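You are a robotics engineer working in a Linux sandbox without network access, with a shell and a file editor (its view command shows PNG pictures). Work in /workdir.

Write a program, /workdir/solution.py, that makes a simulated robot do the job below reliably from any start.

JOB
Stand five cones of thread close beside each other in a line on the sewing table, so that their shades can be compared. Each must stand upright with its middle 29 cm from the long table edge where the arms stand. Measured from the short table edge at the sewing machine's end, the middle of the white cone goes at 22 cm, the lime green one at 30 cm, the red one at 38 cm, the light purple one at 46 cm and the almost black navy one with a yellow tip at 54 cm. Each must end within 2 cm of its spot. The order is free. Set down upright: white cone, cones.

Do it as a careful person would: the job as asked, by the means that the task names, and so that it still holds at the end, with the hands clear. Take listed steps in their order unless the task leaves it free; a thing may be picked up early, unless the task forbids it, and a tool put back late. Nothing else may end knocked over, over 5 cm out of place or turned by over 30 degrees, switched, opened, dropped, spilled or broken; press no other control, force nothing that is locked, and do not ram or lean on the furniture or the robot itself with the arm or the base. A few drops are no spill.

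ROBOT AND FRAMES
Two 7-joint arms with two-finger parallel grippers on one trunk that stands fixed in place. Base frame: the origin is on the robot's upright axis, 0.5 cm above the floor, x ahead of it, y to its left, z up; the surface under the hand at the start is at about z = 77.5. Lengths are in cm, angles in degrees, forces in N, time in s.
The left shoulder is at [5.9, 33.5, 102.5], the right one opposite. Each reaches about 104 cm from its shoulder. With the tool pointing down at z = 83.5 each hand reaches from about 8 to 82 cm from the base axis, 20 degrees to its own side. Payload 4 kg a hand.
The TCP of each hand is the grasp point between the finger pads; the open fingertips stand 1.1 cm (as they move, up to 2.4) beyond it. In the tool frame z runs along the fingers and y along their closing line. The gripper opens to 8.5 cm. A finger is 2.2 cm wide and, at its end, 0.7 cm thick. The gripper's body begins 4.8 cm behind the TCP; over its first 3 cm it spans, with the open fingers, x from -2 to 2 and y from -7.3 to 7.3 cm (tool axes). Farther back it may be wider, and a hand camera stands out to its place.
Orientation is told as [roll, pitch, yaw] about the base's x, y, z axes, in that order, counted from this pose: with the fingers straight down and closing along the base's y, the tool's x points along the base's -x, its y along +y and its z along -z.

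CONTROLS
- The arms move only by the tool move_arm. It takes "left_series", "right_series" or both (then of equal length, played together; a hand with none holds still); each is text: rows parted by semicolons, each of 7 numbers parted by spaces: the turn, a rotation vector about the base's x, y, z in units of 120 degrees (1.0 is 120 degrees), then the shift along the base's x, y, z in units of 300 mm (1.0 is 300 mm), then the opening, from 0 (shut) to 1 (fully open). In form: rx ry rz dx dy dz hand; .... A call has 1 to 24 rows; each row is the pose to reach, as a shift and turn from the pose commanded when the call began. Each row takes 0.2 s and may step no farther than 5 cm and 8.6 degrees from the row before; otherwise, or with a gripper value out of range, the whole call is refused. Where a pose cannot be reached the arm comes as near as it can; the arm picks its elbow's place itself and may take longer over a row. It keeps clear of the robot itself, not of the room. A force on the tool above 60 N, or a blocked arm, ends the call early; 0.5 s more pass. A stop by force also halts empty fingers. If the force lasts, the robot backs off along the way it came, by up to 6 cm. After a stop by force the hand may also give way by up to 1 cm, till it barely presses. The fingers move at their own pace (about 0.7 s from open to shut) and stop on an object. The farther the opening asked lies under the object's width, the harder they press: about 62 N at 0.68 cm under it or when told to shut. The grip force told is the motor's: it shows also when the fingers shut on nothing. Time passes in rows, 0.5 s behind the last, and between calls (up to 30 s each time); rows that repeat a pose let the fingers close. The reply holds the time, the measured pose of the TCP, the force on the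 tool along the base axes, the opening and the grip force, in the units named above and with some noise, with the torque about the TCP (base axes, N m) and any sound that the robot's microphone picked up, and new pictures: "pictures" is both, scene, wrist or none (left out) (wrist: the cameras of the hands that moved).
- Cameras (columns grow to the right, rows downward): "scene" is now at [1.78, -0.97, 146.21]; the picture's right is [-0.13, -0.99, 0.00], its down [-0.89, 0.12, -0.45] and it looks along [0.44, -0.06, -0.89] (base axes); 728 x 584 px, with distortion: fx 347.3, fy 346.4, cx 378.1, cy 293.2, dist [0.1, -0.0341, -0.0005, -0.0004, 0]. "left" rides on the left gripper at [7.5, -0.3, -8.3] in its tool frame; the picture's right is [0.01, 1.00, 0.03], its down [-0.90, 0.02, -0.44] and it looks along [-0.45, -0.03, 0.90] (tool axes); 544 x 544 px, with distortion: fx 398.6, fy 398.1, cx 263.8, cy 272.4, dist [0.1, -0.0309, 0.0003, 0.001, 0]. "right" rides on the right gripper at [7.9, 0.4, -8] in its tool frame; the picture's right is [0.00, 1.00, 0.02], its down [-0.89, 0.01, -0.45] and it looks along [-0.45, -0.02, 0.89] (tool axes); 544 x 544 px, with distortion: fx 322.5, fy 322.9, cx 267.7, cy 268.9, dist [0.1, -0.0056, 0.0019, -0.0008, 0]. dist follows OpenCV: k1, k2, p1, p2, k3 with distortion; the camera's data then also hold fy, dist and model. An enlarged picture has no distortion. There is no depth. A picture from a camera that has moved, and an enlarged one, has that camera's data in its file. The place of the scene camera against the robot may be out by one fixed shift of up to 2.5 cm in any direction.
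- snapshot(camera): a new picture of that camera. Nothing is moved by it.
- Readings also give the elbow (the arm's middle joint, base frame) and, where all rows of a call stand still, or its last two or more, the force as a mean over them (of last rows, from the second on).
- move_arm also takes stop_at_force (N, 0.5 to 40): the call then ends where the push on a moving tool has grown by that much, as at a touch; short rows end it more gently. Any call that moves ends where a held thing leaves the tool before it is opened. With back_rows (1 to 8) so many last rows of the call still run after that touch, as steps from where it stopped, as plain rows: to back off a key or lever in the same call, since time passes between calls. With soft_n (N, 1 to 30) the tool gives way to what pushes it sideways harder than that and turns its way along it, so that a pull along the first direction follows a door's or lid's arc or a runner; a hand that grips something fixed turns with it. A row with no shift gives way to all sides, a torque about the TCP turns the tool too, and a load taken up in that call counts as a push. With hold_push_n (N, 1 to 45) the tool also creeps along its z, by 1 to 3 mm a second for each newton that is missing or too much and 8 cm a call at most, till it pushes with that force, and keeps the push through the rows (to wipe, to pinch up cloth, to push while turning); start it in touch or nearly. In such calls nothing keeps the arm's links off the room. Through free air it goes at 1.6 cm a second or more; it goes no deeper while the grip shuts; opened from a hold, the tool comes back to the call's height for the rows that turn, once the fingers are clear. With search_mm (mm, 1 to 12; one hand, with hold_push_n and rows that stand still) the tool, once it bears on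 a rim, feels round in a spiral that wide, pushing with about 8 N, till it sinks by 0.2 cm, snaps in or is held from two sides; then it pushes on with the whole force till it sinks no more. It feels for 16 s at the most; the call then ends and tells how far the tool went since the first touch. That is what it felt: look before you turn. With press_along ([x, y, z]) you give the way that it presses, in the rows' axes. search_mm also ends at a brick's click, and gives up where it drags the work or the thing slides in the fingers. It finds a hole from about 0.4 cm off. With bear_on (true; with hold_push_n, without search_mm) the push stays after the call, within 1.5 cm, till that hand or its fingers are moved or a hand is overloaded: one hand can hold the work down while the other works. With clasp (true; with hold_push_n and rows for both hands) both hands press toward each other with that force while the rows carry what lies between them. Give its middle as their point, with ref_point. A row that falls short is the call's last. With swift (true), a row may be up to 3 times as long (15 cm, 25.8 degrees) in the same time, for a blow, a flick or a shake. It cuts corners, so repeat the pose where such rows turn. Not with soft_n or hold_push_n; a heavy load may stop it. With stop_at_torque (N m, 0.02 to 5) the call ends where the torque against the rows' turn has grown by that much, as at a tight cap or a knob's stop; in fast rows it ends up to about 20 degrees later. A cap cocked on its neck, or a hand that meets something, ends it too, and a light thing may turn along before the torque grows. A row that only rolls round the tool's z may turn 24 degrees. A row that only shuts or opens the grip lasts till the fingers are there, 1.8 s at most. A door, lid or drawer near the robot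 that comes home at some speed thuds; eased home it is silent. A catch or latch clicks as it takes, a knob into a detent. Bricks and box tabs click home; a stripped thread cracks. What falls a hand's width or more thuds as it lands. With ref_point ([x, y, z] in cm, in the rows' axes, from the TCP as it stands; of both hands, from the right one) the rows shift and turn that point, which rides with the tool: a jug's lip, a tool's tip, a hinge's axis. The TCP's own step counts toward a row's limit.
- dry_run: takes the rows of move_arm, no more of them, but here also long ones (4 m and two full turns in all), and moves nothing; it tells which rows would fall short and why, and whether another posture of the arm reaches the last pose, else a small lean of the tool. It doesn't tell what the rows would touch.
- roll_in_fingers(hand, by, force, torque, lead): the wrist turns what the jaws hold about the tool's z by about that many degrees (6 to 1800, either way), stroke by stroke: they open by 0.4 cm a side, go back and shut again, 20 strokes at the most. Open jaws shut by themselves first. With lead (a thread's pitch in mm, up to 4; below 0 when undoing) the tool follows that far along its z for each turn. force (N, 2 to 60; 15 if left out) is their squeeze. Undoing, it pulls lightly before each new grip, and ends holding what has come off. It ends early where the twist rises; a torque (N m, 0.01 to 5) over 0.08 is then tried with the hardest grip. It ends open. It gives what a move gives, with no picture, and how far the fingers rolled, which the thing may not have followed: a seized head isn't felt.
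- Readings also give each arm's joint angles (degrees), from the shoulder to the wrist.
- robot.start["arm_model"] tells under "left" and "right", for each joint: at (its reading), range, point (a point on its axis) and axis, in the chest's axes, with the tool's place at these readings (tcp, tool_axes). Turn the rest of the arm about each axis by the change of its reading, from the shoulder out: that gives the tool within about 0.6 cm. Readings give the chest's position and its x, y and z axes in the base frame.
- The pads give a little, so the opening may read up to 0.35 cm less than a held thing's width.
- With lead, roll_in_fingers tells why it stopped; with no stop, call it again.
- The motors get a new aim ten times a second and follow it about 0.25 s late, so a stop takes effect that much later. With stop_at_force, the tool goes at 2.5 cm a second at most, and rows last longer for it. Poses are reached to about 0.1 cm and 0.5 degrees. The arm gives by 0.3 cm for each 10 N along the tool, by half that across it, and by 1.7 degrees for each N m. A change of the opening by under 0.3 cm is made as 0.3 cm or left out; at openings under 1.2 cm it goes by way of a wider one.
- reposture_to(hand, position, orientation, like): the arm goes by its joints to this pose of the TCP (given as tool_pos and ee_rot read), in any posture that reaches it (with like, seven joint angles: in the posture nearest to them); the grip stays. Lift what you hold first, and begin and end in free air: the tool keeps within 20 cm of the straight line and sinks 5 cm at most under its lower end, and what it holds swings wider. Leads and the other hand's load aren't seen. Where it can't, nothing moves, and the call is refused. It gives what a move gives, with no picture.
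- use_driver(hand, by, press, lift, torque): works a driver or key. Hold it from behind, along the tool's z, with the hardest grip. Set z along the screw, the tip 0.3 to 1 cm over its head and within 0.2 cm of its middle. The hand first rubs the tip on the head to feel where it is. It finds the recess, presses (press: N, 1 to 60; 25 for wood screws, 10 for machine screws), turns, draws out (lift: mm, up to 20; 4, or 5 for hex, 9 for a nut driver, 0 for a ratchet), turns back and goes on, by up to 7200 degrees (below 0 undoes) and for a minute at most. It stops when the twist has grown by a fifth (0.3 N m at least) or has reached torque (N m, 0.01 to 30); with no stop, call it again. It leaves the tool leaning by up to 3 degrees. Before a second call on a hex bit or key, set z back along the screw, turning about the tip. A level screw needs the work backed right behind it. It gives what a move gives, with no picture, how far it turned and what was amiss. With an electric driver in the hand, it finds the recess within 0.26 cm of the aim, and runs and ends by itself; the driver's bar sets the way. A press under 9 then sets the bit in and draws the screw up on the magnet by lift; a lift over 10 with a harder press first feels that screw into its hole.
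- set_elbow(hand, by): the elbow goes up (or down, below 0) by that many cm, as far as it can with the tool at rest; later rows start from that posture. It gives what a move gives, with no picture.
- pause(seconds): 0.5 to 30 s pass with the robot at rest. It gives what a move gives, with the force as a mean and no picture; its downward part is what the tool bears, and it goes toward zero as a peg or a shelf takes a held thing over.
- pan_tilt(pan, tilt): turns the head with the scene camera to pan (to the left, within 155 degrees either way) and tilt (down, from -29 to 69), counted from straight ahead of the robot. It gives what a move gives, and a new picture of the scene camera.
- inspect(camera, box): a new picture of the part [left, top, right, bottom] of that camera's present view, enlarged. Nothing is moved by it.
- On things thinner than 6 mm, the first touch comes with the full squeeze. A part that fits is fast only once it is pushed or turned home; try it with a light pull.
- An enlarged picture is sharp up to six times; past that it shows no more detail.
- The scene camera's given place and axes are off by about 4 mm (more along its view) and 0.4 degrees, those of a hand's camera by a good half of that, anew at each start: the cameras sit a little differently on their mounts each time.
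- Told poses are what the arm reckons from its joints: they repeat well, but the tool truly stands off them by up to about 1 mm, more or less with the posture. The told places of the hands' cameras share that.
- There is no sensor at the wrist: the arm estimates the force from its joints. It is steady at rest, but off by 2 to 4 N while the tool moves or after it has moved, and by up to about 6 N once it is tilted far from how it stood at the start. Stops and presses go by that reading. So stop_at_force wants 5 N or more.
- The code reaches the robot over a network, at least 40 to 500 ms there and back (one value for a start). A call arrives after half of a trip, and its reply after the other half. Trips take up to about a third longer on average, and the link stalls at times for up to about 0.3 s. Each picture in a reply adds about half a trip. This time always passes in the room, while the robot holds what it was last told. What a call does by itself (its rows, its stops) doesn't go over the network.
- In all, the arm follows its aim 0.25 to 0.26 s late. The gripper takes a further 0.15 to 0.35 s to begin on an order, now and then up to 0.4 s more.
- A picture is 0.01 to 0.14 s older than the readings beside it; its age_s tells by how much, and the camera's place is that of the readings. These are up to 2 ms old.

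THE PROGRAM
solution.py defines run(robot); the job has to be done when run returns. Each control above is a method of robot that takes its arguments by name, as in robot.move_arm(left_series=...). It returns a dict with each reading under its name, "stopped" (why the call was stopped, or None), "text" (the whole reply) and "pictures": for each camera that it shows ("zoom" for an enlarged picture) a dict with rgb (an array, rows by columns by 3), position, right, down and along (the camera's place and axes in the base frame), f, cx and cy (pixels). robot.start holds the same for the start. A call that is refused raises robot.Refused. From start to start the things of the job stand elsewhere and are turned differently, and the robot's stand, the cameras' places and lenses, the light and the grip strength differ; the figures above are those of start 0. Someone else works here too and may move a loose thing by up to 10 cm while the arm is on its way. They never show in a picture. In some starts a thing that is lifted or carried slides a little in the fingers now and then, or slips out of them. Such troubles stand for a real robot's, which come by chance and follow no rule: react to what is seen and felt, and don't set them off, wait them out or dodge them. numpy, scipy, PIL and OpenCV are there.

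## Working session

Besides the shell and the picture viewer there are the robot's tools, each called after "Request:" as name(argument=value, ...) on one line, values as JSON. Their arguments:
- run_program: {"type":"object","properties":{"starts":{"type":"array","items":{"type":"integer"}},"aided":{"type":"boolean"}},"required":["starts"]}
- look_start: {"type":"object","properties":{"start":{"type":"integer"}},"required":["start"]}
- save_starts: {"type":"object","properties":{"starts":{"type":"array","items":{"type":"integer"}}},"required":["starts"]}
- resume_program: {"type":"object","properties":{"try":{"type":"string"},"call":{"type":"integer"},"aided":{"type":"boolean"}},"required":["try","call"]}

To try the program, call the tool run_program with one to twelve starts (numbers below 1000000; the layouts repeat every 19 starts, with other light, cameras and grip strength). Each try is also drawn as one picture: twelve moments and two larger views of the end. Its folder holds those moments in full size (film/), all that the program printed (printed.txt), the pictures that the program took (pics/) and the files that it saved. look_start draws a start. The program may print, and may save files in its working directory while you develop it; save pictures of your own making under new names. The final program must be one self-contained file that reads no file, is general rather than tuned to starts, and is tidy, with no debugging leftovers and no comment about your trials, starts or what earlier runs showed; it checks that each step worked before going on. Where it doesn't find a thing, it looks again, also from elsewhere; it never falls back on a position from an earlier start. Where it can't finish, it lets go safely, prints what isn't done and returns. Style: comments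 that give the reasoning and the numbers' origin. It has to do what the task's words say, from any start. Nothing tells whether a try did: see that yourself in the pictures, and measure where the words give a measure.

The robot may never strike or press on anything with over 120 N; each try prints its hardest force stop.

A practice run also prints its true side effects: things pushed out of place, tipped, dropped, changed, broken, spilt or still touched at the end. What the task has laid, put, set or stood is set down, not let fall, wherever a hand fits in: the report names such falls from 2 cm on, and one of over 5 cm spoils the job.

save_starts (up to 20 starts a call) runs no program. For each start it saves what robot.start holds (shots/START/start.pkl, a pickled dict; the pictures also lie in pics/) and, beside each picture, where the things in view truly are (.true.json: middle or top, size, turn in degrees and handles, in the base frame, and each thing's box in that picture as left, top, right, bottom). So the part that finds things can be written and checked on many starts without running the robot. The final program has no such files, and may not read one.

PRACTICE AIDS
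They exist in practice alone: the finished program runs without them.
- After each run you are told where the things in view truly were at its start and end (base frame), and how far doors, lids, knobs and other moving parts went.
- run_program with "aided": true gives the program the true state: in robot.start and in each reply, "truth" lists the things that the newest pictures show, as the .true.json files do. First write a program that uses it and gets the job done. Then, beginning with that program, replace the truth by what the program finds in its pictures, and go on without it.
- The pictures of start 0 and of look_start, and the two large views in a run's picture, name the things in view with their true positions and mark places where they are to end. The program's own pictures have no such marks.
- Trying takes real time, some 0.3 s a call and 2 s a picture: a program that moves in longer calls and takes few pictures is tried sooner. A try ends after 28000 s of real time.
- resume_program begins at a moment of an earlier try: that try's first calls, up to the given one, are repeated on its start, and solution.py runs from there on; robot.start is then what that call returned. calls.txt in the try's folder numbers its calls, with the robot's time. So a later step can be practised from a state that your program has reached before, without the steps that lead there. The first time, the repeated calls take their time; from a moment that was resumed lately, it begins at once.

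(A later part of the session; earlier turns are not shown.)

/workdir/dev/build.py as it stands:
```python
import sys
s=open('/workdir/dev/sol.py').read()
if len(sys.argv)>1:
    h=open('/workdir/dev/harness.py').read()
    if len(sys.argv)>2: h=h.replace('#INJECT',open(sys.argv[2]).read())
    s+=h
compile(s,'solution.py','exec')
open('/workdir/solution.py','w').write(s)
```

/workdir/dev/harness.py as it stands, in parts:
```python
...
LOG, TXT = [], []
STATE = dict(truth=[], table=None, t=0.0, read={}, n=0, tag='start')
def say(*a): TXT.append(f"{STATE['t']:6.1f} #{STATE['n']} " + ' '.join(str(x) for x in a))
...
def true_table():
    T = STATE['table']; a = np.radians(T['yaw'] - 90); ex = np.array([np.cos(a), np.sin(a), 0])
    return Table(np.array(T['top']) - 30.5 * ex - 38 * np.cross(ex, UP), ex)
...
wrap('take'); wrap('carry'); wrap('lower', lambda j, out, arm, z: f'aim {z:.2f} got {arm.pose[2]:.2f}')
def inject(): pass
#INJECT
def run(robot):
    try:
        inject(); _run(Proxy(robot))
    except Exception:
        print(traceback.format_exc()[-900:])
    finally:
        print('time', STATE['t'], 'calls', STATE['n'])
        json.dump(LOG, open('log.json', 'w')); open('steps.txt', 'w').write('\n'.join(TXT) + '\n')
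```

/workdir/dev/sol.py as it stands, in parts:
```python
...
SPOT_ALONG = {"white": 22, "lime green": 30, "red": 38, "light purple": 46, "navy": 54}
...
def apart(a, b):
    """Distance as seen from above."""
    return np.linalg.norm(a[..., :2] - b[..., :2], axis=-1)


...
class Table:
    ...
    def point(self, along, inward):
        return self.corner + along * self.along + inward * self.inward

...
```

Request:
run_program(starts=[0], aided=true)

```text
start 0: the program ran to its end; ended at 151 s after 130 calls; force stops 0; side effects: none; picture: runs/006_start0/film.png
truly, at the start (base frame, cm): cone of thread middle [41.4, 22.7, 83.3], turned 89.0 degrees; table behind the tape measure top [56.3, 0.3, 77.5], turned 89.0 degrees; cone of thread middle [40.7, -3.3, 83.2], turned 89.0 degrees; cone of thread middle [40.0, 9.7, 83.3], turned 89.0 degrees; cone of thread middle [42.7, -32.0, 83.3], turned -79.0 degrees; cone of thread middle [32.3, -12.9, 83.2], turned 169.0 degrees; lower satin facing middle [62.2, 28.0, 77.6], its own corners [[68.9, 19.3, 77.6], [69.3, 36.3, 77.6], [55.4, 36.7, 77.6], [55.0, 19.7, 77.6]], 100% lying open; upper satin facing middle [62.2, 28.1, 77.6], its own corners [[68.4, 19.9, 77.6], [68.7, 36.1, 77.6], [56.0, 36.4, 77.6], [55.6, 20.2, 77.6]], 100% lying open; lid middle [81.2, 8.2, 97.4], turned 89.0 degrees; water bottle middle [81.2, 8.2, 87.7], turned 89.0 degrees; dark trimming middle [76.7, 8.4, 77.6], its own corners [[77.4, 7.2, 77.6], [76.9, 9.9, 77.6], [75.7, 8.8, 77.6], [75.7, 7.6, 77.6]], 100% lying open; glitter trimming middle [81.9, 13.9, 77.7], its own corners [[82.9, 11.1, 77.6], [85.1, 15.0, 77.6], [79.5, 16.0, 77.6], [79.2, 13.1, 77.6]], 100% lying open; tape measure middle [75.6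, -4.8, 78.1], its own corners [[94.5, -30.4, 77.8], [83.1, 3.7, 77.6], [82.8, 3.8, 79.4], [93.3, -31.9, 77.7]], 79% lying open; white paper slip middle [86.4, 23.5, 77.6], its own corners [[94.3, 18.8, 77.5], [93.3, 30.0, 77.5], [78.3, 29.4, 77.5], [79.9, 16.0, 77.8]], 100% lying open
truly, at the end (base frame, cm): cone of thread middle [55.4, 16.8, 83.3], turned 89.0 degrees; table behind the tape measure top [56.3, 0.3, 77.5], turned 89.0 degrees; cone of thread middle [55.2, 8.9, 83.2], turned 89.0 degrees; cone of thread middle [55.0, 0.8, 83.3], turned 89.0 degrees; cone of thread middle [54.8, -7.0, 83.3], turned -79.0 degrees; cone of thread middle [54.5, -15.1, 83.2], turned 169.0 degrees; upper satin facing middle [62.2, 28.1, 77.6], its own corners [[68.4, 19.9, 77.6], [68.7, 36.1, 77.6], [56.0, 36.4, 77.6], [55.6, 20.2, 77.6]], 100% lying open; lower satin facing middle [62.2, 28.0, 77.6], its own corners [[68.9, 19.3, 77.6], [69.3, 36.3, 77.6], [55.4, 36.7, 77.6], [55.0, 19.7, 77.6]], 100% lying open
spot err white [0.28, 0.42, 0.1] navy [0.04, 0.42, 0.1] scene shift [-0.98, -0.23, -0.4]
Done: the white cone stands 0.3 cm from its spot.
Done: the lime green cone stands 0.1 cm from its spot.
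Done: the red cone stands 0.3 cm from its spot.
Done: the light purple cone stands 0.2 cm from its spot.
Done: the navy cone stands 0.1 cm from its spot.
time 150.2 calls 130
```

```bash
cd /workdir; cut -c1-230 runs/006_start0/steps.txt | head -90
```

```text
   2.4 #2     move left [50.5, 20.1, 109.98] [-0.1, -0.1, 0.0] gap 8.52 0.1 F [1.5, 0.5, -1.2] J [-14.1, 28.8, -53.6, 69.8, 22.8, 91.9, 145.0] 
   3.1 #3     move right [42.6, -17.44, 110.06] [0.1, -0.1, -0.1] gap 8.52 0.1 F [2.9, 0.3, 0.1] J [-7.3, 15.3, -40.5, 82.4, 9.9, 85.7, 147.0] 
   5.9 #4     repo left [35.94, 41.01, 107.02] [-0.1, 24.0, 90.0] gap 8.52 0.0 F [2.1, 0.4, 0.2] J [-54.7, 9.7, -23.6, 97.3, -16.6, 86.6, 123.9] 
   8.5 #5     repo right [35.98, -41.04, 106.96] [0.1, 23.9, -90.1] gap 8.52 0.1 F [1.9, -1.2, 1.6] J [-49.4, 9.2, -17.2, 97.5, -17.5, 86.9, 125.0] 
   9.6 #7     snapshot left pic 4
   9.6 #8     snapshot right pic 5
  11.9 #9     repo left [43.01, 30.92, 118.0] [0.1, 27.9, 89.8] gap 8.52 0.0 F [0.5, 1.1, 0.0] J [-30.0, 11.2, -14.6, 76.3, -24.4, 99.9, 103.0] 
  13.8 #10     repo right [42.99, -30.98, 118.0] [-0.1, 27.9, -90.0] gap 8.52 0.0 F [0.3, -1.7, -0.8] J [-31.4, 11.3, -16.3, 76.3, -24.0, 99.8, 102.5] 
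  14.8 #12     snapshot left pic 6
  14.8 #13     snapshot right pic 7
  14.8 #14     snapshot scene pic 8
  14.8 #15     inspect scene pic 9
  14.8 #15 MEASURE_TABLE cpu 1.3 spot err white [0.28, 0.42, 0.1] navy [0.04, 0.42, 0.1] scene shift [-0.98, -0.23, -0.4]
  14.8 #16     snapshot left pic 10
  14.8 #17     snapshot right pic 11
  14.8 #18     inspect scene pic 12
  14.8 #18 SURVEY cpu 0.6 
            red ('at', [40.05, 9.6], 'err', [0.05, -0.1, -0.0], 'tilt', 0.0, 0, 'm', 0.62) off 17.34
            white ('at', [41.43, 22.62], 'err', [0.03, -0.08, -0.0], 'tilt', 0.0, 0, 'm', 0.5) off 15.12
            light purple ('at', [42.77, -32.34], 'err', [0.07, -0.34, -0.0], 'tilt', 0.0, 0, 'm', 0.54) off 27.80
            navy ('at', [32.36, -13.17], 'err', [0.06, -0.27, 0.1], 'tilt', 0.0, 0, 'm', 0.68) off 22.30
            lime green ('at', [40.82, -3.8], 'err', [0.12, -0.5, 0.1], 'tilt', 0.0, 0, 'm', 0.46) off 19.06
  14.8 #19     dry every row is in reach
  14.8 #19 NEXT_MOVE cpu 0.1 (['red', 'white', 'light purple', 'navy', 'lime green'], 'white', ('left', [41.43, 22.62, 85.6, 0.0, 0.0, 88.56], [55.36, 16.74, 85.6, 0.0, 0.0, 88.56]))
  19.4 #20     move left [41.38, 22.64, 95.1] [-0.2, 0.1, 88.8] gap 6.64 0.0 F [0.8, 0.2, 0.4] J [-1.1, 15.8, -21.5, 108.3, 6.8, 56.9, 67.9] 
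  19.4 #21     snapshot left pic 13
  19.4 #21 LOOK_CLOSELY cpu 0.1 ('at', [41.35, 22.56], 'err', [-0.05, -0.14, -0.0], 'tilt', 0.0, 0, 'm', 0.5)
  20.3 #22     move left [41.38, 22.67, 95.14] [-0.3, 0.2, 88.8] gap 6.64 0.1 F [0.9, 0.1, 0.2] J [-1.3, 15.7, -21.5, 108.3, 6.6, 56.8, 68.1] 
  24.7 #23     move left [41.34, 22.5, 85.52] [0.2, -0.1, 88.5] gap 6.64 0.0 F [1.3, 0.3, 0.6] J [2.3, 25.7, -18.7, 116.3, 12.5, 40.1, 62.6] 
  24.7 #24     snapshot left pic 14
  24.7 #24 IN_FINGERS cpu 0.1 ({'slide': False}, ('at', [41.3, 22.52], 'err', [-0.1, -0.18, 0.13], 'tilt', 0.0, 0, 'm', 0.59), 'expected', ('at', [41.35, 22.56], 'err', [-0.05, -0.14, -0.0], 'tilt', 0.0, 0, 'm', 0.5))
  26.8 #25     move left [41.35, 22.5, 85.57] [0.2, -0.1, 88.5] gap 3.83 60.2 F [1.5, 0.6, 0.7] J [2.3, 25.6, -18.7, 116.3, 12.5, 40.2, 62.6] 
  26.8 #25 TAKE cpu 0.2 
  26.8 #26     snapshot right pic 15
  26.8 #27     inspect scene pic 16
  26.8 #28     dry every row is in reach
  28.6 #29     move left [41.33, 22.53, 88.1] [0.1, -0.1, 88.5] gap 3.83 60.4 F [1.2, 0.0, -1.9] J [1.1, 22.7, -19.9, 114.5, 10.8, 44.7, 64.1] 
  31.1 #30     move left [55.35, 16.68, 87.96] [0.3, -0.1, 88.4] gap 3.83 60.4 F [0.4, -0.2, -1.2] J [7.6, 39.1, -18.0, 84.5, 13.2, 58.8, 62.9] 
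  31.1 #31     snapshot left pic 17
  31.1 #31 IN_FINGERS cpu 0.1 ({'slide': True}, ('at', [55.32, 16.62], 'err', [-0.08, -0.18, 0.03], 'tilt', 1.7, 0, 'm', 0.51), 'expected', ('at', [55.34, 16.74], 'err', [-0.06, -0.06, -0.01], 'tilt', 0.1, 0, 'm', 0.5))
  31.1 #31 CARRY cpu 0.6 
  33.4 #32     move left [55.39, 16.69, 85.56] [0.2, -0.1, 88.4] gap 3.83 60.7 F [-0.2, -0.2, 0.6] J [7.8, 40.9, -17.5, 86.2, 13.9, 55.2, 62.2] ["stopped in row 2 (left hand): the force on the tool changed by as much as was asked;
  33.4 #32 LOWER cpu 0.0 aim 85.57 got 85.56
  34.5 #33     move left [55.39, 16.69, 85.56] [0.2, -0.1, 88.5] gap 6.57 0.1 F [-0.3, -0.4, 0.5] J [7.8, 40.9, -17.5, 86.2, 13.9, 55.2, 62.2] 
  35.9 #34     move left [55.44, 16.67, 95.1] [0.1, -0.1, 88.5] gap 6.57 0.0 F [0.7, 0.2, -0.4] J [7.0, 34.7, -19.3, 78.2, 11.6, 69.2, 64.2] 
  37.4 #35     move left [51.68, 20.94, 105.63] [0.2, -0.1, 88.5] gap 6.57 0.0 F [1.1, -0.5, -0.3] J [1.6, 24.3, -20.7, 75.3, 8.5, 82.1, 69.7] 
  38.6 #36     move left [51.68, 20.93, 105.6] [0.3, -0.1, 88.5] gap 8.52 0.0 F [1.0, -0.3, -0.4] J [1.7, 24.4, -20.7, 75.2, 8.5, 82.2, 69.7] 
  41.1 #37     repo left [42.95, 31.02, 118.0] [-0.1, 27.8, 90.0] gap 8.52 0.1 F [1.8, 0.9, -0.6] J [-31.4, 11.1, -16.1, 76.5, -24.0, 99.6, 102.6] 
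  41.1 #38     snapshot left pic 18
  41.1 #39     snapshot right pic 19
  41.1 #40     inspect scene pic 20
  41.1 #40 SURVEY cpu 0.6 
            red ('at', [40.04, 9.6], 'err', [0.04, -0.1, -0.0], 'tilt', 0.0, 0, 'm', 0.63) off 17.35
            white ('at', [55.66, 16.85], 'err', [0.26, 0.05, -0.0], 'tilt', 0.0, 0, 'm', 0.49) off 0.32
            light purple ('at', [42.77, -32.33], 'err', [0.07, -0.33, -0.0], 'tilt', 0.0, 0, 'm', 0.54) off 27.80
            navy ('at', [32.36, -13.16], 'err', [0.06, -0.26, 0.1], 'tilt', 0.0, 0, 'm', 0.68) off 22.30
            lime green ('at', [40.82, -3.8], 'err', [0.12, -0.5, 0.1], 'tilt', 0.0, 0, 'm', 0.46) off 19.05
  41.1 #41     dry every row is in reach
  41.1 #41 NEXT_MOVE cpu 0.1 (['red', 'light purple', 'navy', 'lime green'], 'red', ('left', [40.04, 9.6, 85.6, 0.0, 0.0, 88.56], [54.96, 0.74, 85.6, 0.0, 0.0, 88.56]))
  44.7 #42     move left [40.05, 9.51, 95.02] [-0.1, 0.2, 88.6] gap 6.64 0.1 F [1.9, 0.9, -0.1] J [15.1, 22.2, -26.3, 100.3, 11.0, 59.9, 46.2] 
  44.7 #43     snapshot left pic 21
  44.7 #43 LOOK_CLOSELY cpu 0.1 ('at', [39.89, 9.69], 'err', [-0.11, -0.01, -0.0], 'tilt', 0.0, 0, 'm', 0.53)
  45.7 #44     move left [39.91, 9.74, 95.2] [0.0, 0.2, 88.6] gap 6.64 0.1 F [1.3, -0.2, 0.0] J [14.8, 21.8, -26.4, 100.4, 10.8, 60.1, 46.5] 
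  50.1 #45     move left [39.9, 9.68, 85.58] [0.1, -0.3, 88.6] gap 6.64 0.1 F [2.1, 0.5, 1.0] J [18.4, 30.5, -22.8, 108.3, 16.6, 44.7, 41.1] 
  50.1 #46     snapshot left pic 22
  50.1 #46 IN_FINGERS cpu 0.1 ({'slide': False}, ('at', [39.92, 9.47], 'err', [-0.08, -0.23, 0.26], 'tilt', 0.0, 0, 'm', 0.63), 'expected', ('at', [39.89, 9.69], 'err', [-0.11, -0.01, -0.0], 'tilt', 0.0, 0, 'm', 0.53))
  52.4 #47     move left [39.9, 9.69, 85.62] [0.0, -0.3, 88.5] gap 3.83 60.2 F [1.9, 1.1, 0.9] J [18.4, 30.4, -22.9, 108.3, 16.6, 44.8, 41.2] 
  52.4 #47 TAKE cpu 0.2 
  52.4 #48     snapshot right pic 23
  52.4 #49     inspect scene pic 24
  52.4 #50     dry every row is in reach
  54.2 #51     move left [39.9, 9.73, 88.12] [0.3, -0.2, 88.5] gap 3.83 59.9 F [0.8, -0.1, -1.1] J [17.1, 28.1, -24.2, 106.4, 14.8, 49.0, 42.9] 
  57.0 #52     move left [54.99, 0.67, 88.08] [0.0, -0.3, 88.5] gap 3.83 60.5 F [-0.5, 1.0, -1.5] J [23.2, 47.7, -21.3, 67.9, 17.2, 67.6, 46.9] 
  57.0 #53     snapshot left pic 25
  57.0 #53 IN_FINGERS cpu 0.1 ({'slide': True}, ('at', [54.91, 0.7], 'err', [-0.09, -0.0, 0.3], 'tilt', 1.9, 1, 'm', 0.51), 'expected', ('at', [54.99, 0.67], 'err', [-0.01, -0.03, 0.06], 'tilt', 0.0, 1, 'm', 0.53))
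  57.0 #53 CARRY cpu 0.7 
  59.2 #54     move left [54.95, 0.72, 85.63] [0.0, -0.3, 88.5] gap 3.83 59.4 F [1.2, 0.1, 0.7] J [23.2, 49.2, -20.9, 69.8, 17.7, 64.3, 46.4] ["stopped in row 2 (left hand): the force on the tool changed by as much as was asked; t
  59.2 #54 LOWER cpu 0.0 aim 85.62 got 85.63
  60.4 #55     move left [54.94, 0.72, 85.62] [0.0, -0.3, 88.5] gap 6.68 0.0 F [1.3, -0.1, 0.2] J [23.2, 49.2, -20.9, 69.8, 17.7, 64.3, 46.4] 
  61.7 #56     move left [54.96, 0.64, 95.14] [0.0, -0.3, 88.5] gap 6.68 0.0 F [1.5, -0.1, -0.3] J [23.4, 44.2, -22.1, 61.1, 15.7, 77.5, 48.4] 
  63.5 #57     move left [51.37, 9.8, 105.6] [0.0, -0.2, 88.5] gap 6.68 0.0 F [0.8, -0.7, -0.7] J [13.8, 30.1, -24.1, 67.1, 12.1, 85.3, 55.5] 
  64.6 #58     move left [51.38, 9.79, 105.59] [0.0, -0.3, 88.5] gap 8.52 0.0 F [0.8, -0.6, -0.5] J [13.9, 30.1, -24.1, 67.0, 12.1, 85.4, 55.5] 
  67.8 #59     repo left [42.98, 31.01, 118.06] [0.0, 27.9, 90.0] gap 8.52 0.0 F [1.8, 1.0, -1.1] J [-31.1, 11.2, -15.8, 76.4, -24.2, 99.8, 102.7] 
  67.8 #60     snapshot left pic 26
  67.8 #61     snapshot right pic 27
  67.8 #62     inspect scene pic 28
  67.8 #62 SURVEY cpu 0.7 
            white ('at', [55.68, 16.84], 'err', [0.28, 0.04, -0.0], 'tilt', 0.0, 0, 'm', 0.49) off 0.33
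            light purple ('at', [42.77, -32.33], 'err', [0.07, -0.33, -0.0], 'tilt', 0.0, 0, 'm', 0.55) off 27.79
            red ('at', [55.21, 0.57], 'err', [0.21, -0.23, -0.0], 'tilt', 0.0, 0, 'm', 0.63) off 0.30
```

View /workdir/runs/006_start0/film.png

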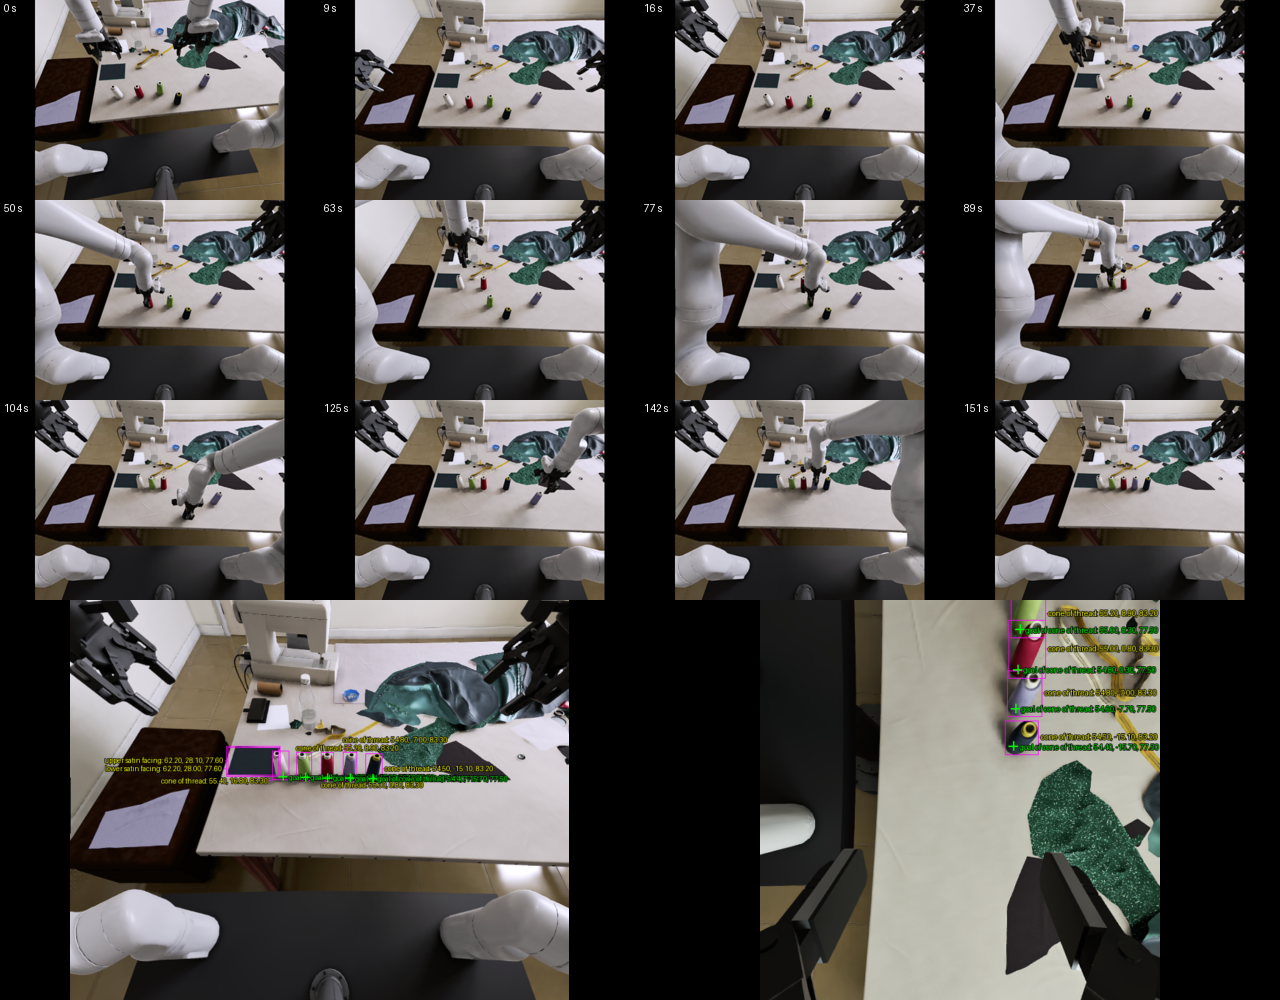

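```bash
cd /workdir; python - <<'E'
s=open('dev/harness.py').read()
s=s.replace("""        print('time', STATE['t'], 'calls', STATE['n'])
""","""        if STATE['table'] and 'all' in STATE:
            T = true_table()
            print('TRUE off', [round(float(apart(np.array(t['centre']), T.point(a, 29))), 1) for t, a in zip(STATE['all'], SPOT_ALONG.values())], 'tilt', [t['tilt'] for t in STATE['all']], 'rounds', sum('NEXT_MOVE' in l for l in TXT))
""")
s=s.replace("def inject(): pass","""_print = print
def print(*a):
    say('PRINT', *a)
    if not str(a[0]).startswith('Done'): _print(*a)
def inject(): pass""")
open('dev/harness.py','w').write(s)
E
python dev/build.py h
```

```text
(no output)
```

Request:
run_program(starts=[1,2,4,5,6,7,8,9], aided=true)

```text
start 1: the program ran to its end; ended at 199 s after 129 calls; force stops 0; side effects: none; picture: runs/007_start1/film.png
truly, at the start (base frame, cm): cone of thread middle [40.7, 28.5, 83.7], turned 93.0 degrees; table behind the tape measure top [57.4, 7.4, 78.0], turned 93.0 degrees; cone of thread middle [42.1, 2.6, 83.6], turned 93.0 degrees; cone of thread middle [40.4, 15.5, 83.7], turned 93.0 degrees; cone of thread middle [49.1, -12.7, 83.7], turned -71.0 degrees; cone of thread middle [33.7, -6.5, 83.6], turned 161.0 degrees; lower satin facing middle [61.0, 35.5, 78.0], its own corners [[68.4, 27.4, 78.0], [67.4, 44.4, 78.0], [53.6, 43.6, 78.0], [54.5, 26.7, 78.0]], 100% lying open; upper satin facing middle [61.0, 35.7, 78.1], its own corners [[67.8, 27.9, 78.1], [66.9, 44.1, 78.1], [54.1, 43.4, 78.1], [55.0, 27.3, 78.1]], 100% lying open; lid middle [81.6, 17.4, 97.8], turned 93.0 degrees
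truly, at the end (base frame, cm): cone of thread middle [55.0, 23.7, 83.7], turned 93.0 degrees; cone of thread middle [55.5, 15.7, 83.6], turned 94.0 degrees; cone of thread middle [55.9, 7.7, 83.7], turned 93.0 degrees; cone of thread middle [56.3, 0.2, 83.7], turned -71.0 degrees; cone of thread middle [56.7, -7.8, 83.6], turned 161.0 degrees; upper satin facing middle [61.0, 35.7, 78.1], its own corners [[67.8, 27.9, 78.1], [66.9, 44.1, 78.1], [54.1, 43.4, 78.1], [55.0, 27.3, 78.1]], 100% lying open; lower satin facing middle [61.0, 35.5, 78.0], its own corners [[68.4, 27.4, 78.0], [67.4, 44.4, 78.0], [53.6, 43.6, 78.0], [54.5, 26.7, 78.0]], 100% lying open
spot err white [-0.09, 0.76, -0.13] navy [0.07, 0.77, -0.13] scene shift [-0.27, -0.98, -1.75]
TRUE off [0.4, 0.4, 0.4, 0.9, 0.9] tilt [0, 0, 0, 0, 0] rounds 5

start 2: the program ran to its end; ended at 184 s after 130 calls; force stops 0; side effects: none; picture: runs/007_start2/film.png
truly, at the start (base frame, cm): cone of thread middle [36.2, 28.8, 84.5], turned 93.0 degrees; table behind the tape measure top [52.9, 7.7, 78.8], turned 93.0 degrees; cone of thread middle [37.6, 2.9, 84.4], turned 93.0 degrees; cone of thread middle [35.9, 15.8, 84.5], turned 93.0 degrees; cone of thread middle [53.5, -26.9, 84.5], turned 83.0 degrees; cone of thread middle [48.9, -12.8, 84.4], turned -19.0 degrees; upper satin facing middle [56.5, 36.0, 78.8], its own corners [[63.3, 28.2, 78.8], [62.3, 44.4, 78.8], [49.6, 43.7, 78.8], [50.5, 27.6, 78.8]], 100% lying open; lower satin facing middle [56.5, 35.8, 78.8], its own corners [[63.9, 27.7, 78.8], [62.9, 44.7, 78.8], [49.0, 43.9, 78.8], [50.0, 27.0, 78.8]], 100% lying open; lid middle [77.1, 17.7, 98.6], turned 93.0 degrees; water bottle middle [77.1,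 17.7, 88.9], turned 93.0 degrees; dark trimming middle [72.6, 17.5, 78.8], its own corners [[73.3, 16.4, 78.8], [72.6, 19.0, 78.8], [71.6, 17.9, 78.8], [71.6, 16.6, 78.8]], 100% lying open; glitter trimming middle [77.3, 23.4, 78.9], its own corners [[78.6, 20.7, 78.8], [80.3, 24.7, 78.8], [74.7, 25.3, 78.8], [74.7, 22.3, 78.8]], 100% lying open; white paper slip middle [81.0, 33.4, 78.8], its own corners [[89.3, 29.3, 78.8], [87.3, 40.4, 78.8], [72.4, 38.5, 78.8], [75.2, 25.3, 79.0]], 100% lying open; phone middle [83.7, 40.9, 79.7], turned 94.0 degrees; phone wallet case middle [83.4, 41.7, 79.0], turned 94.0 degrees; tape measure middle [72.5, 4.2, 79.3], its own corners [[93.4, -19.7, 79.1], [79.3, 13.3, 78.8], [79.1, 13.3, 80.7], [92.4, -21.3, 78.9]], 79% lying open
truly, at the end (base frame, cm): cone of thread middle [50.9, 24.0, 84.5], turned 93.0 degrees; cone of thread middle [51.2, 16.0, 84.4], turned 93.0 degrees; cone of thread middle [51.8, 7.9, 84.5], turned 93.0 degrees; cone of thread middle [52.2, -0.1, 84.5], turned 83.0 degrees; cone of thread middle [52.5, -8.2, 84.4], turned -19.0 degrees; lid middle [77.1, 17.7, 98.6], turned 93.0 degrees; upper satin facing middle [56.5, 36.0, 78.8], its own corners [[63.3, 28.2, 78.8], [62.3, 44.4, 78.8], [49.6, 43.7, 78.8], [50.5, 27.6, 78.8]], 100% lying open; lower satin facing middle [56.5, 35.8, 78.8], its own corners [[63.9, 27.7, 78.8], [62.9, 44.7, 78.8], [49.0, 43.9, 78.8], [50.0, 27.0, 78.8]], 100% lying open; black crepe offcut middle [61.8, -41.2, 78.8], its own corners [[72.4, -40.1, 78.8], [69.4, -34.0, 78.8], [57.1, -31.0, 78.8], [54.5, -54.7, 78.8]], 100% lying open
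spot err white [0.21, 0.42, 0.07] navy [0.26, 0.42, 0.07] scene shift [-0.85, 0.25, -0.5]
TRUE off [0.5, 0.4, 0.5, 0.5, 0.3] tilt [0, 0, 0, 0, 0] rounds 5

start 4: the program ran to its end; ended at 149 s after 130 calls; force stops 0; side effects: none; picture: runs/007_start4/film.png
truly, at the start (base frame, cm): cone of thread middle [41.8, 24.0, 83.6], turned 84.0 degrees; table behind the tape measure top [54.7, 0.4, 77.8], turned 84.0 degrees; cone of thread middle [38.9, -1.9, 83.5], turned 84.0 degrees; cone of thread middle [39.3, 11.2, 83.6], turned 84.0 degrees; cone of thread middle [44.2, -32.0, 83.6], turned -98.0 degrees; cone of thread middle [38.6, -18.8, 83.5], turned 44.0 degrees; glitter sleeve piece middle [68.5, -42.1, 78.0], its own corners [[79.2, -69.8, 78.1], [80.0, -47.5, 77.9], [56.6, -23.0, 77.9], [53.7, -38.2, 78.1]], 100% lying open; black crepe offcut middle [55.4, -49.4, 77.8], its own corners [[66.1, -50.0, 77.9], [64.1, -43.5, 77.8], [52.4, -38.5, 77.8], [45.9, -61.4, 77.8]], 100% lying open; glitter edged snippet middle [74.3, -34.6, 77.9], its own corners [[74.3, -37.6, 77.8], [77.0, -33.9, 77.8], [71.8, -33.5, 77.8], [72.4, -36.7, 77.8]], 100% lying open; tape measure middle [73.5, -6.3, 78.4], its own corners [[90.1, -33.4, 78.1], [81.7, 1.5, 77.8], [81.5, 1.6, 79.7], [88.8, -34.8, 78.0]], 79% lying open; lower satin facing middle [63.0, 27.5, 77.8], its own corners [[68.9, 18.2, 77.8], [70.8, 35.2, 77.8], [57.0, 36.7, 77.8], [55.1, 19.8, 77.8]], 100% lying open; upper satin facing middle [63.0, 27.7, 77.9], its own corners [[68.4, 18.9, 77.9], [70.2, 35.0, 77.9], [57.5, 36.4, 77.9], [55.7, 20.3, 77.9]], 100% lying open; lid middle [80.3, 6.2, 97.7], turned 84.0 degrees; water bottle middle [80.3, 6.2, 88.0], turned 84.0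 degrees
truly, at the end (base frame, cm): cone of thread middle [55.3, 16.7, 83.6], turned 84.0 degrees; table behind the tape measure top [54.7, 0.4, 77.8], turned 84.0 degrees; cone of thread middle [54.4, 8.8, 83.5], turned 84.0 degrees; cone of thread middle [53.6, 0.9, 83.6], turned 84.0 degrees; cone of thread middle [52.8, -6.5, 83.6], turned -98.0 degrees; cone of thread middle [51.9, -14.6, 83.5], turned 44.0 degrees; upper satin facing middle [63.0, 27.7, 77.9], its own corners [[68.4, 18.9, 77.9], [70.2, 35.0, 77.9], [57.5, 36.4, 77.9], [55.7, 20.3, 77.9]], 100% lying open
spot err white [0.42, 0.49, -0.39] navy [0.31, 0.5, -0.39] scene shift [-0.39, -0.07, -2.04]
TRUE off [0.5, 0.5, 0.5, 1.0, 0.8] tilt [0, 0, 0, 0, 0] rounds 5

start 5: the program ran to its end; ended at 216 s after 136 calls; force stops 0; side effects: none; picture: runs/007_start5/film.png
truly, at the start (base frame, cm): cone of thread middle [36.4, 29.2, 82.9], turned 93.0 degrees; table behind the tape measure top [52.9, 8.0, 77.2], turned 93.0 degrees; cone of thread middle [37.6, 3.2, 82.8], turned 93.0 degrees; cone of thread middle [36.0, 16.2, 82.9], turned 93.0 degrees; cone of thread middle [44.8, -14.9, 82.9], turned -48.0 degrees; cone of thread middle [34.2, -7.1, 82.8], turned -33.0 degrees; tape measure middle [72.6, 4.4, 77.7], its own corners [[93.3, -19.7, 77.5], [79.4, 13.4, 77.2], [79.1, 13.5, 79.1], [92.3, -21.3, 77.3]], 79% lying open; upper satin facing middle [56.7, 36.2, 77.3], its own corners [[63.5, 28.4, 77.3], [62.6, 44.6, 77.3], [49.9, 44.0, 77.3], [50.7, 27.8, 77.3]], 100% lying open; lower satin facing middle [56.8, 36.0, 77.2], its own corners [[64.1, 27.9, 77.2], [63.2, 44.9, 77.2], [49.3, 44.2, 77.2], [50.2, 27.3, 77.2]], 100% lying open; glitter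 sleeve piece middle [73.4, -31.7, 77.3], its own corners [[88.3, -57.3, 77.5], [85.5, -35.2, 77.3], [58.5, -14.8, 77.3], [58.1, -30.3, 77.4]], 100% lying open; glitter edged snippet middle [77.8, -23.4, 77.2], its own corners [[78.3, -26.4, 77.2], [80.4, -22.3, 77.2], [75.2, -22.8, 77.2], [76.4, -25.8, 77.2]], 100% lying open; lid middle [77.2, 17.8, 97.0], turned 93.0 degrees; black crepe offcut middle [61.6, -41.0, 77.2], its own corners [[72.2, -39.9, 77.2], [69.2, -33.9, 77.2], [56.9, -30.8, 77.2], [54.2, -54.4, 77.2]], 100% lying open; water bottle middle [77.2, 17.8, 87.3], turned 93.0 degrees; dark trimming middle [72.7, 17.6, 77.2], its own corners [[73.4, 16.5, 77.2], [72.8, 19.2, 77.2], [71.7, 18.0, 77.2], [71.7, 16.8, 77.2]], 100% lying open; dressmaking pin middle [89.1, -19.5, 77.8], turned -38.0 degrees
truly, at the end (base frame, cm): cone of thread middle [50.8, 24.0, 82.9], turned 93.0 degrees; cone of thread middle [51.2, 15.8, 82.8], turned 93.0 degrees; cone of thread middle [51.6, 7.9, 82.9], turned 92.0 degrees; cone of thread middle [52.0, 0.5, 82.9], turned -48.0 degrees; cone of thread middle [52.3, -7.4, 82.8], turned -33.0 degrees; lid middle [77.2, 17.8, 97.0], turned 93.0 degrees; upper satin facing middle [56.7, 36.2, 77.3], its own corners [[63.5, 28.4, 77.3], [62.6, 44.6, 77.3], [49.9, 44.0, 77.3], [50.7, 27.8, 77.3]], 100% lying open; lower satin facing middle [56.8, 36.0, 77.2], its own corners [[64.1, 27.9, 77.2], [63.2, 44.9, 77.2], [49.3, 44.2, 77.2], [50.2, 27.3, 77.2]], 100% lying open
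spot err white [0.25, 0.49, -0.56] navy [0.13, 0.48, -0.56] scene shift [0.36, 0.46, -1.16]
TRUE off [0.3, 0.2, 0.2, 0.6, 0.7] tilt [0, 0, 0, 0, 0] rounds 5

start 6: the program ran to its end; ended at 157 s after 132 calls; force stops 0; side effects: none; picture: runs/007_start6/film.png
truly, at the start (base frame, cm): cone of thread middle [46.4, 20.4, 83.0], turned 83.0 degrees; table behind the tape measure top [59.2, -3.3, 77.2], turned 83.0 degrees; cone of thread middle [43.4, -5.5, 82.9], turned 83.0 degrees; cone of thread middle [43.9, 7.6, 83.0], turned 83.0 degrees; cone of thread middle [52.3, -28.0, 83.0], turned -152.0 degrees; cone of thread middle [41.3, -23.9, 82.9], turned 157.0 degrees; upper satin facing middle [67.6, 23.9, 77.3], its own corners [[73.0, 15.1, 77.3], [74.8, 31.2, 77.3], [62.2, 32.7, 77.3], [60.3, 16.7, 77.3]], 100% lying open; lower satin facing middle [67.6, 23.7, 77.3], its own corners [[73.5, 14.5, 77.3], [75.4, 31.4, 77.3], [61.6, 33.0, 77.3], [59.7, 16.2, 77.3]], 100% lying open; glitter sleeve piece middle [72.8, -45.8, 77.4], its own corners [[83.3, -73.6, 77.5], [84.2, -51.3, 77.3], [61.0, -26.7, 77.3], [58.0, -41.9, 77.5]], 100% lying open; black crepe offcut middle [59.7, -53.0, 77.3], its own corners [[70.4, -53.7, 77.3], [68.4, -47.3, 77.3], [56.8, -42.2, 77.3], [50.2, -65.1, 77.3]], 100% lying open; glitter edged snippet middle [78.6, -38.4, 77.3], its own corners [[78.6, -41.4, 77.3], [81.3, -37.7, 77.3], [76.1, -37.3, 77.3], [76.8, -40.5, 77.3]], 100% lying open; tape measure middle [78.0, -10.1, 77.8], its own corners [[94.5, -37.3, 77.6], [86.2, -2.3, 77.3], [86.0, -2.2, 79.2], [93.2, -38.7, 77.4]], 79% lying open; lid middle [84.8, 2.4, 97.1], turned 83.0 degrees; water bottle middle [84.8, 2.4, 87.4], turned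 83.0 degrees; dark trimming middle [80.3, 2.9, 77.3], its own corners [[80.9, 1.7, 77.3], [80.6, 4.5, 77.3], [79.4, 3.5, 77.3], [79.2, 2.3, 77.3]], 100% lying open
truly, at the end (base frame, cm): cone of thread middle [59.6, 13.4, 83.0], turned 83.0 degrees; table behind the tape measure top [59.2, -3.3, 77.2], turned 83.0 degrees; cone of thread middle [58.7, 5.5, 82.9], turned 84.0 degrees; cone of thread middle [58.3, -1.5, 83.0], turned 84.0 degrees; cone of thread middle [56.9, -10.3, 83.0], turned -152.0 degrees; cone of thread middle [56.0, -18.4, 82.9], turned 158.0 degrees
spot err white [-0.07, 0.6, -0.0] navy [0.21, 0.57, -0.0] scene shift [0.99, 1.01, -0.77]
TRUE off [0.6, 0.7, 1.7, 0.8, 0.6] tilt [0, 0, 0, 0, 0] rounds 5

start 7: the program ran to its end; ended at 160 s after 130 calls; force stops 0; side effects: none; picture: runs/007_start7/film.png
truly, at the start (base frame, cm): cone of thread middle [46.0, 22.2, 84.6], turned 83.0 degrees; table behind the tape measure top [58.7, -1.5, 78.9], turned 83.0 degrees; cone of thread middle [42.9, -3.6, 84.5], turned 83.0 degrees; cone of thread middle [43.4, 9.4, 84.6], turned 83.0 degrees; cone of thread middle [42.3, -37.2, 84.6], turned 152.0 degrees; cone of thread middle [32.6, -18.6, 84.5], turned -154.0 degrees; black crepe offcut middle [59.0, -51.3, 78.9], its own corners [[69.7, -52.0, 78.9], [67.7, -45.5, 78.9], [56.1, -40.4, 78.9], [49.4, -63.3, 78.9]], 100% lying open; lower satin facing middle [67.3, 25.5, 78.9], its own corners [[73.1, 16.2, 78.9], [75.1, 33.1, 78.9], [61.3, 34.8, 78.9], [59.3, 17.9, 78.9]], 100% lying open; upper satin facing middle [67.2, 25.7, 79.0], its own corners [[72.6, 16.9, 79.0], [74.5, 33.0, 79.0], [61.9, 34.5, 79.0], [59.9, 18.4, 79.0]], 100% lying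 open; glitter sleeve piece middle [72.2, -44.1, 79.0], its own corners [[82.5, -71.9, 79.2], [83.5, -49.6, 79.0], [60.4, -24.9, 79.0], [57.3, -40.1, 79.1]], 100% lying open; lid middle [84.3, 4.0, 98.7], turned 83.0 degrees; glitter edged snippet middle [78.0, -36.7, 78.9], its own corners [[78.0, -39.7, 78.9], [80.7, -36.0, 78.9], [75.5, -35.6, 78.9], [76.1, -38.8, 78.9]], 100% lying open
truly, at the end (base frame, cm): cone of thread middle [59.3, 15.0, 84.6], turned 83.0 degrees; table behind the tape measure top [58.7, -1.5, 78.9], turned 83.0 degrees; cone of thread middle [58.4, 7.1, 84.5], turned 83.0 degrees; cone of thread middle [57.5, -1.1, 84.6], turned 83.0 degrees; cone of thread middle [56.4, -8.9, 84.6], turned 154.0 degrees; cone of thread middle [55.5, -17.0, 84.5], turned -154.0 degrees
spot err white [0.11, 0.28, -0.02] navy [0.25, 0.26, -0.02] scene shift [0.23, 0.96, -2.13]
TRUE off [0.5, 0.5, 0.4, 0.4, 0.3] tilt [0, 0, 0, 0, 0] rounds 5

start 8: the program ran to its end; ended at 179 s after 136 calls; force stops 0; side effects: none; picture: runs/007_start8/film.png
truly, at the start (base frame, cm): cone of thread middle [40.9, 22.9, 83.0], turned 91.0 degrees; table behind the tape measure top [56.6, 1.1, 77.3], turned 91.0 degrees; cone of thread middle [41.2, -3.1, 82.9], turned 91.0 degrees; cone of thread middle [40.0, 9.9, 83.0], turned 91.0 degrees; cone of thread middle [49.2, -26.9, 83.0], turned 105.0 degrees; cone of thread middle [29.6, -20.4, 82.9], turned 105.0 degrees; upper satin facing middle [61.5, 29.2, 77.4], its own corners [[68.0, 21.1, 77.4], [67.7, 37.3, 77.4], [55.0, 37.2, 77.4], [55.2, 21.0, 77.4]], 100% lying open; lower satin facing middle [61.5, 29.0, 77.3], its own corners [[68.5, 20.5, 77.3], [68.3, 37.5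, 77.3], [54.4, 37.4, 77.3], [54.6, 20.4, 77.3]], 100% lying open; lid middle [81.3, 9.9, 97.1], turned 91.0 degrees
truly, at the end (base frame, cm): cone of thread middle [54.9, 17.3, 83.0], turned 90.0 degrees; table behind the tape measure top [56.6, 1.1, 77.3], turned 91.0 degrees; cone of thread middle [55.2, 9.2, 82.9], turned 90.0 degrees; cone of thread middle [55.2, 1.2, 83.0], turned 91.0 degrees; cone of thread middle [55.3, -6.2, 83.0], turned 105.0 degrees; cone of thread middle [55.4, -14.3, 82.9], turned 105.0 degrees; upper satin facing middle [61.5, 29.2, 77.4], its own corners [[68.0, 21.1, 77.4], [67.7, 37.3, 77.4], [55.0, 37.2, 77.4], [55.2, 21.0, 77.4]], 100% lying open; lower satin facing middle [61.5, 29.0, 77.3], its own corners [[68.5, 20.5, 77.3], [68.3, 37.5, 77.3], [54.4, 37.4, 77.3], [54.6, 20.4, 77.3]], 100% lying open
spot err white [0.19, 0.35, -0.46] navy [0.05, 0.35, -0.46] scene shift [-0.07, 0.07, -1.51]
TRUE off [0.2, 0.3, 0.2, 0.7, 0.6] tilt [0, 0, 0, 0, 0] rounds 5

start 9: the program ran to its end; ended at 173 s after 133 calls; force stops 0; side effects: none; picture: runs/007_start9/film.png
truly, at the start (base frame, cm): cone of thread middle [41.7, 21.1, 84.0], turned 87.0 degrees; table behind the tape measure top [55.8, -1.8, 78.3], turned 87.0 degrees; cone of thread middle [40.1, -4.8, 83.9], turned 87.0 degrees; cone of thread middle [39.9, 8.2, 84.0], turned 87.0 degrees; cone of thread middle [42.4, -34.8, 84.0], turned 71.0 degrees; cone of thread middle [30.6, -14.6, 83.9], turned 165.0 degrees; upper satin facing middle [62.7, 25.9, 78.4], its own corners [[68.5, 17.4, 78.4], [69.5, 33.6, 78.4], [56.7, 34.4, 78.4], [55.8, 18.2, 78.4]], 100% lying open; lower satin facing middle [62.7, 25.7, 78.3], its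 own corners [[69.1, 16.8, 78.3], [70.1, 33.8, 78.3], [56.2, 34.6, 78.3], [55.2, 17.7, 78.3]], 100% lying open; lid middle [81.0, 5.3, 98.1], turned 87.0 degrees; water bottle middle [81.0, 5.3, 88.4], turned 87.0 degrees; black crepe offcut middle [59.0, -51.4, 78.3], its own corners [[69.7, -51.5, 78.3], [67.4, -45.1, 78.3], [55.5, -40.7, 78.3], [50.2, -64.0, 78.3]], 100% lying open; dark trimming middle [76.5, 5.6, 78.3], its own corners [[77.1, 4.5, 78.3], [76.7, 7.2, 78.3], [75.5, 6.1, 78.3], [75.4, 4.9, 78.3]], 100% lying open; glitter sleeve piece middle [71.8, -43.5, 78.4], its own corners [[83.8, -70.6, 78.5], [83.4, -48.3, 78.4], [58.9, -25.0, 78.4], [56.7, -40.4, 78.5]], 100% lying open; glitter trimming middle [81.9, 10.9, 78.4], its own corners [[82.8, 8.1, 78.3], [85.1, 12.0, 78.3], [79.5, 13.2, 78.3], [79.2, 10.2, 78.3]], 100% lying open; glitter edged snippet middle [77.1, -35.7, 78.3], its own corners [[77.3, -38.7, 78.3], [79.8, -34.9, 78.3], [74.5, -34.8, 78.3], [75.4, -37.9, 78.3]], 100% lying open
truly, at the end (base frame, cm): cone of thread middle [54.8, 15.5, 84.0], turned 72.0 degrees; table behind the tape measure top [55.8, -1.8, 78.3], turned 87.0 degrees; cone of thread middle [54.9, 6.7, 83.9], turned 87.0 degrees; cone of thread middle [54.5, -1.3, 84.0], turned 87.0 degrees; cone of thread middle [54.0, -8.7, 84.0], turned 70.0 degrees; cone of thread middle [53.4, -16.7, 83.9], turned 164.0 degrees; upper satin facing middle [62.7, 25.9, 78.4], its own corners [[68.5, 17.4, 78.4], [69.5, 33.6, 78.4], [56.7, 34.4, 78.4], [55.8, 18.2, 78.4]], 100% lying open; lower satin facing middle [62.7, 25.7, 78.3], its own corners [[69.1, 16.8, 78.3], [70.1, 33.8, 78.3], [56.2, 34.6, 78.3], [55.2, 17.7, 78.3]], 100% lying open
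spot err white [0.36, 0.76, -0.29] navy [0.14, 0.77, -0.29] scene shift [-0.93, 0.45, -1.81]
TRUE off [1.3, 0.5, 0.5, 1.0, 1.0] tilt [0, 0, 0, 0, 0] rounds 5
```

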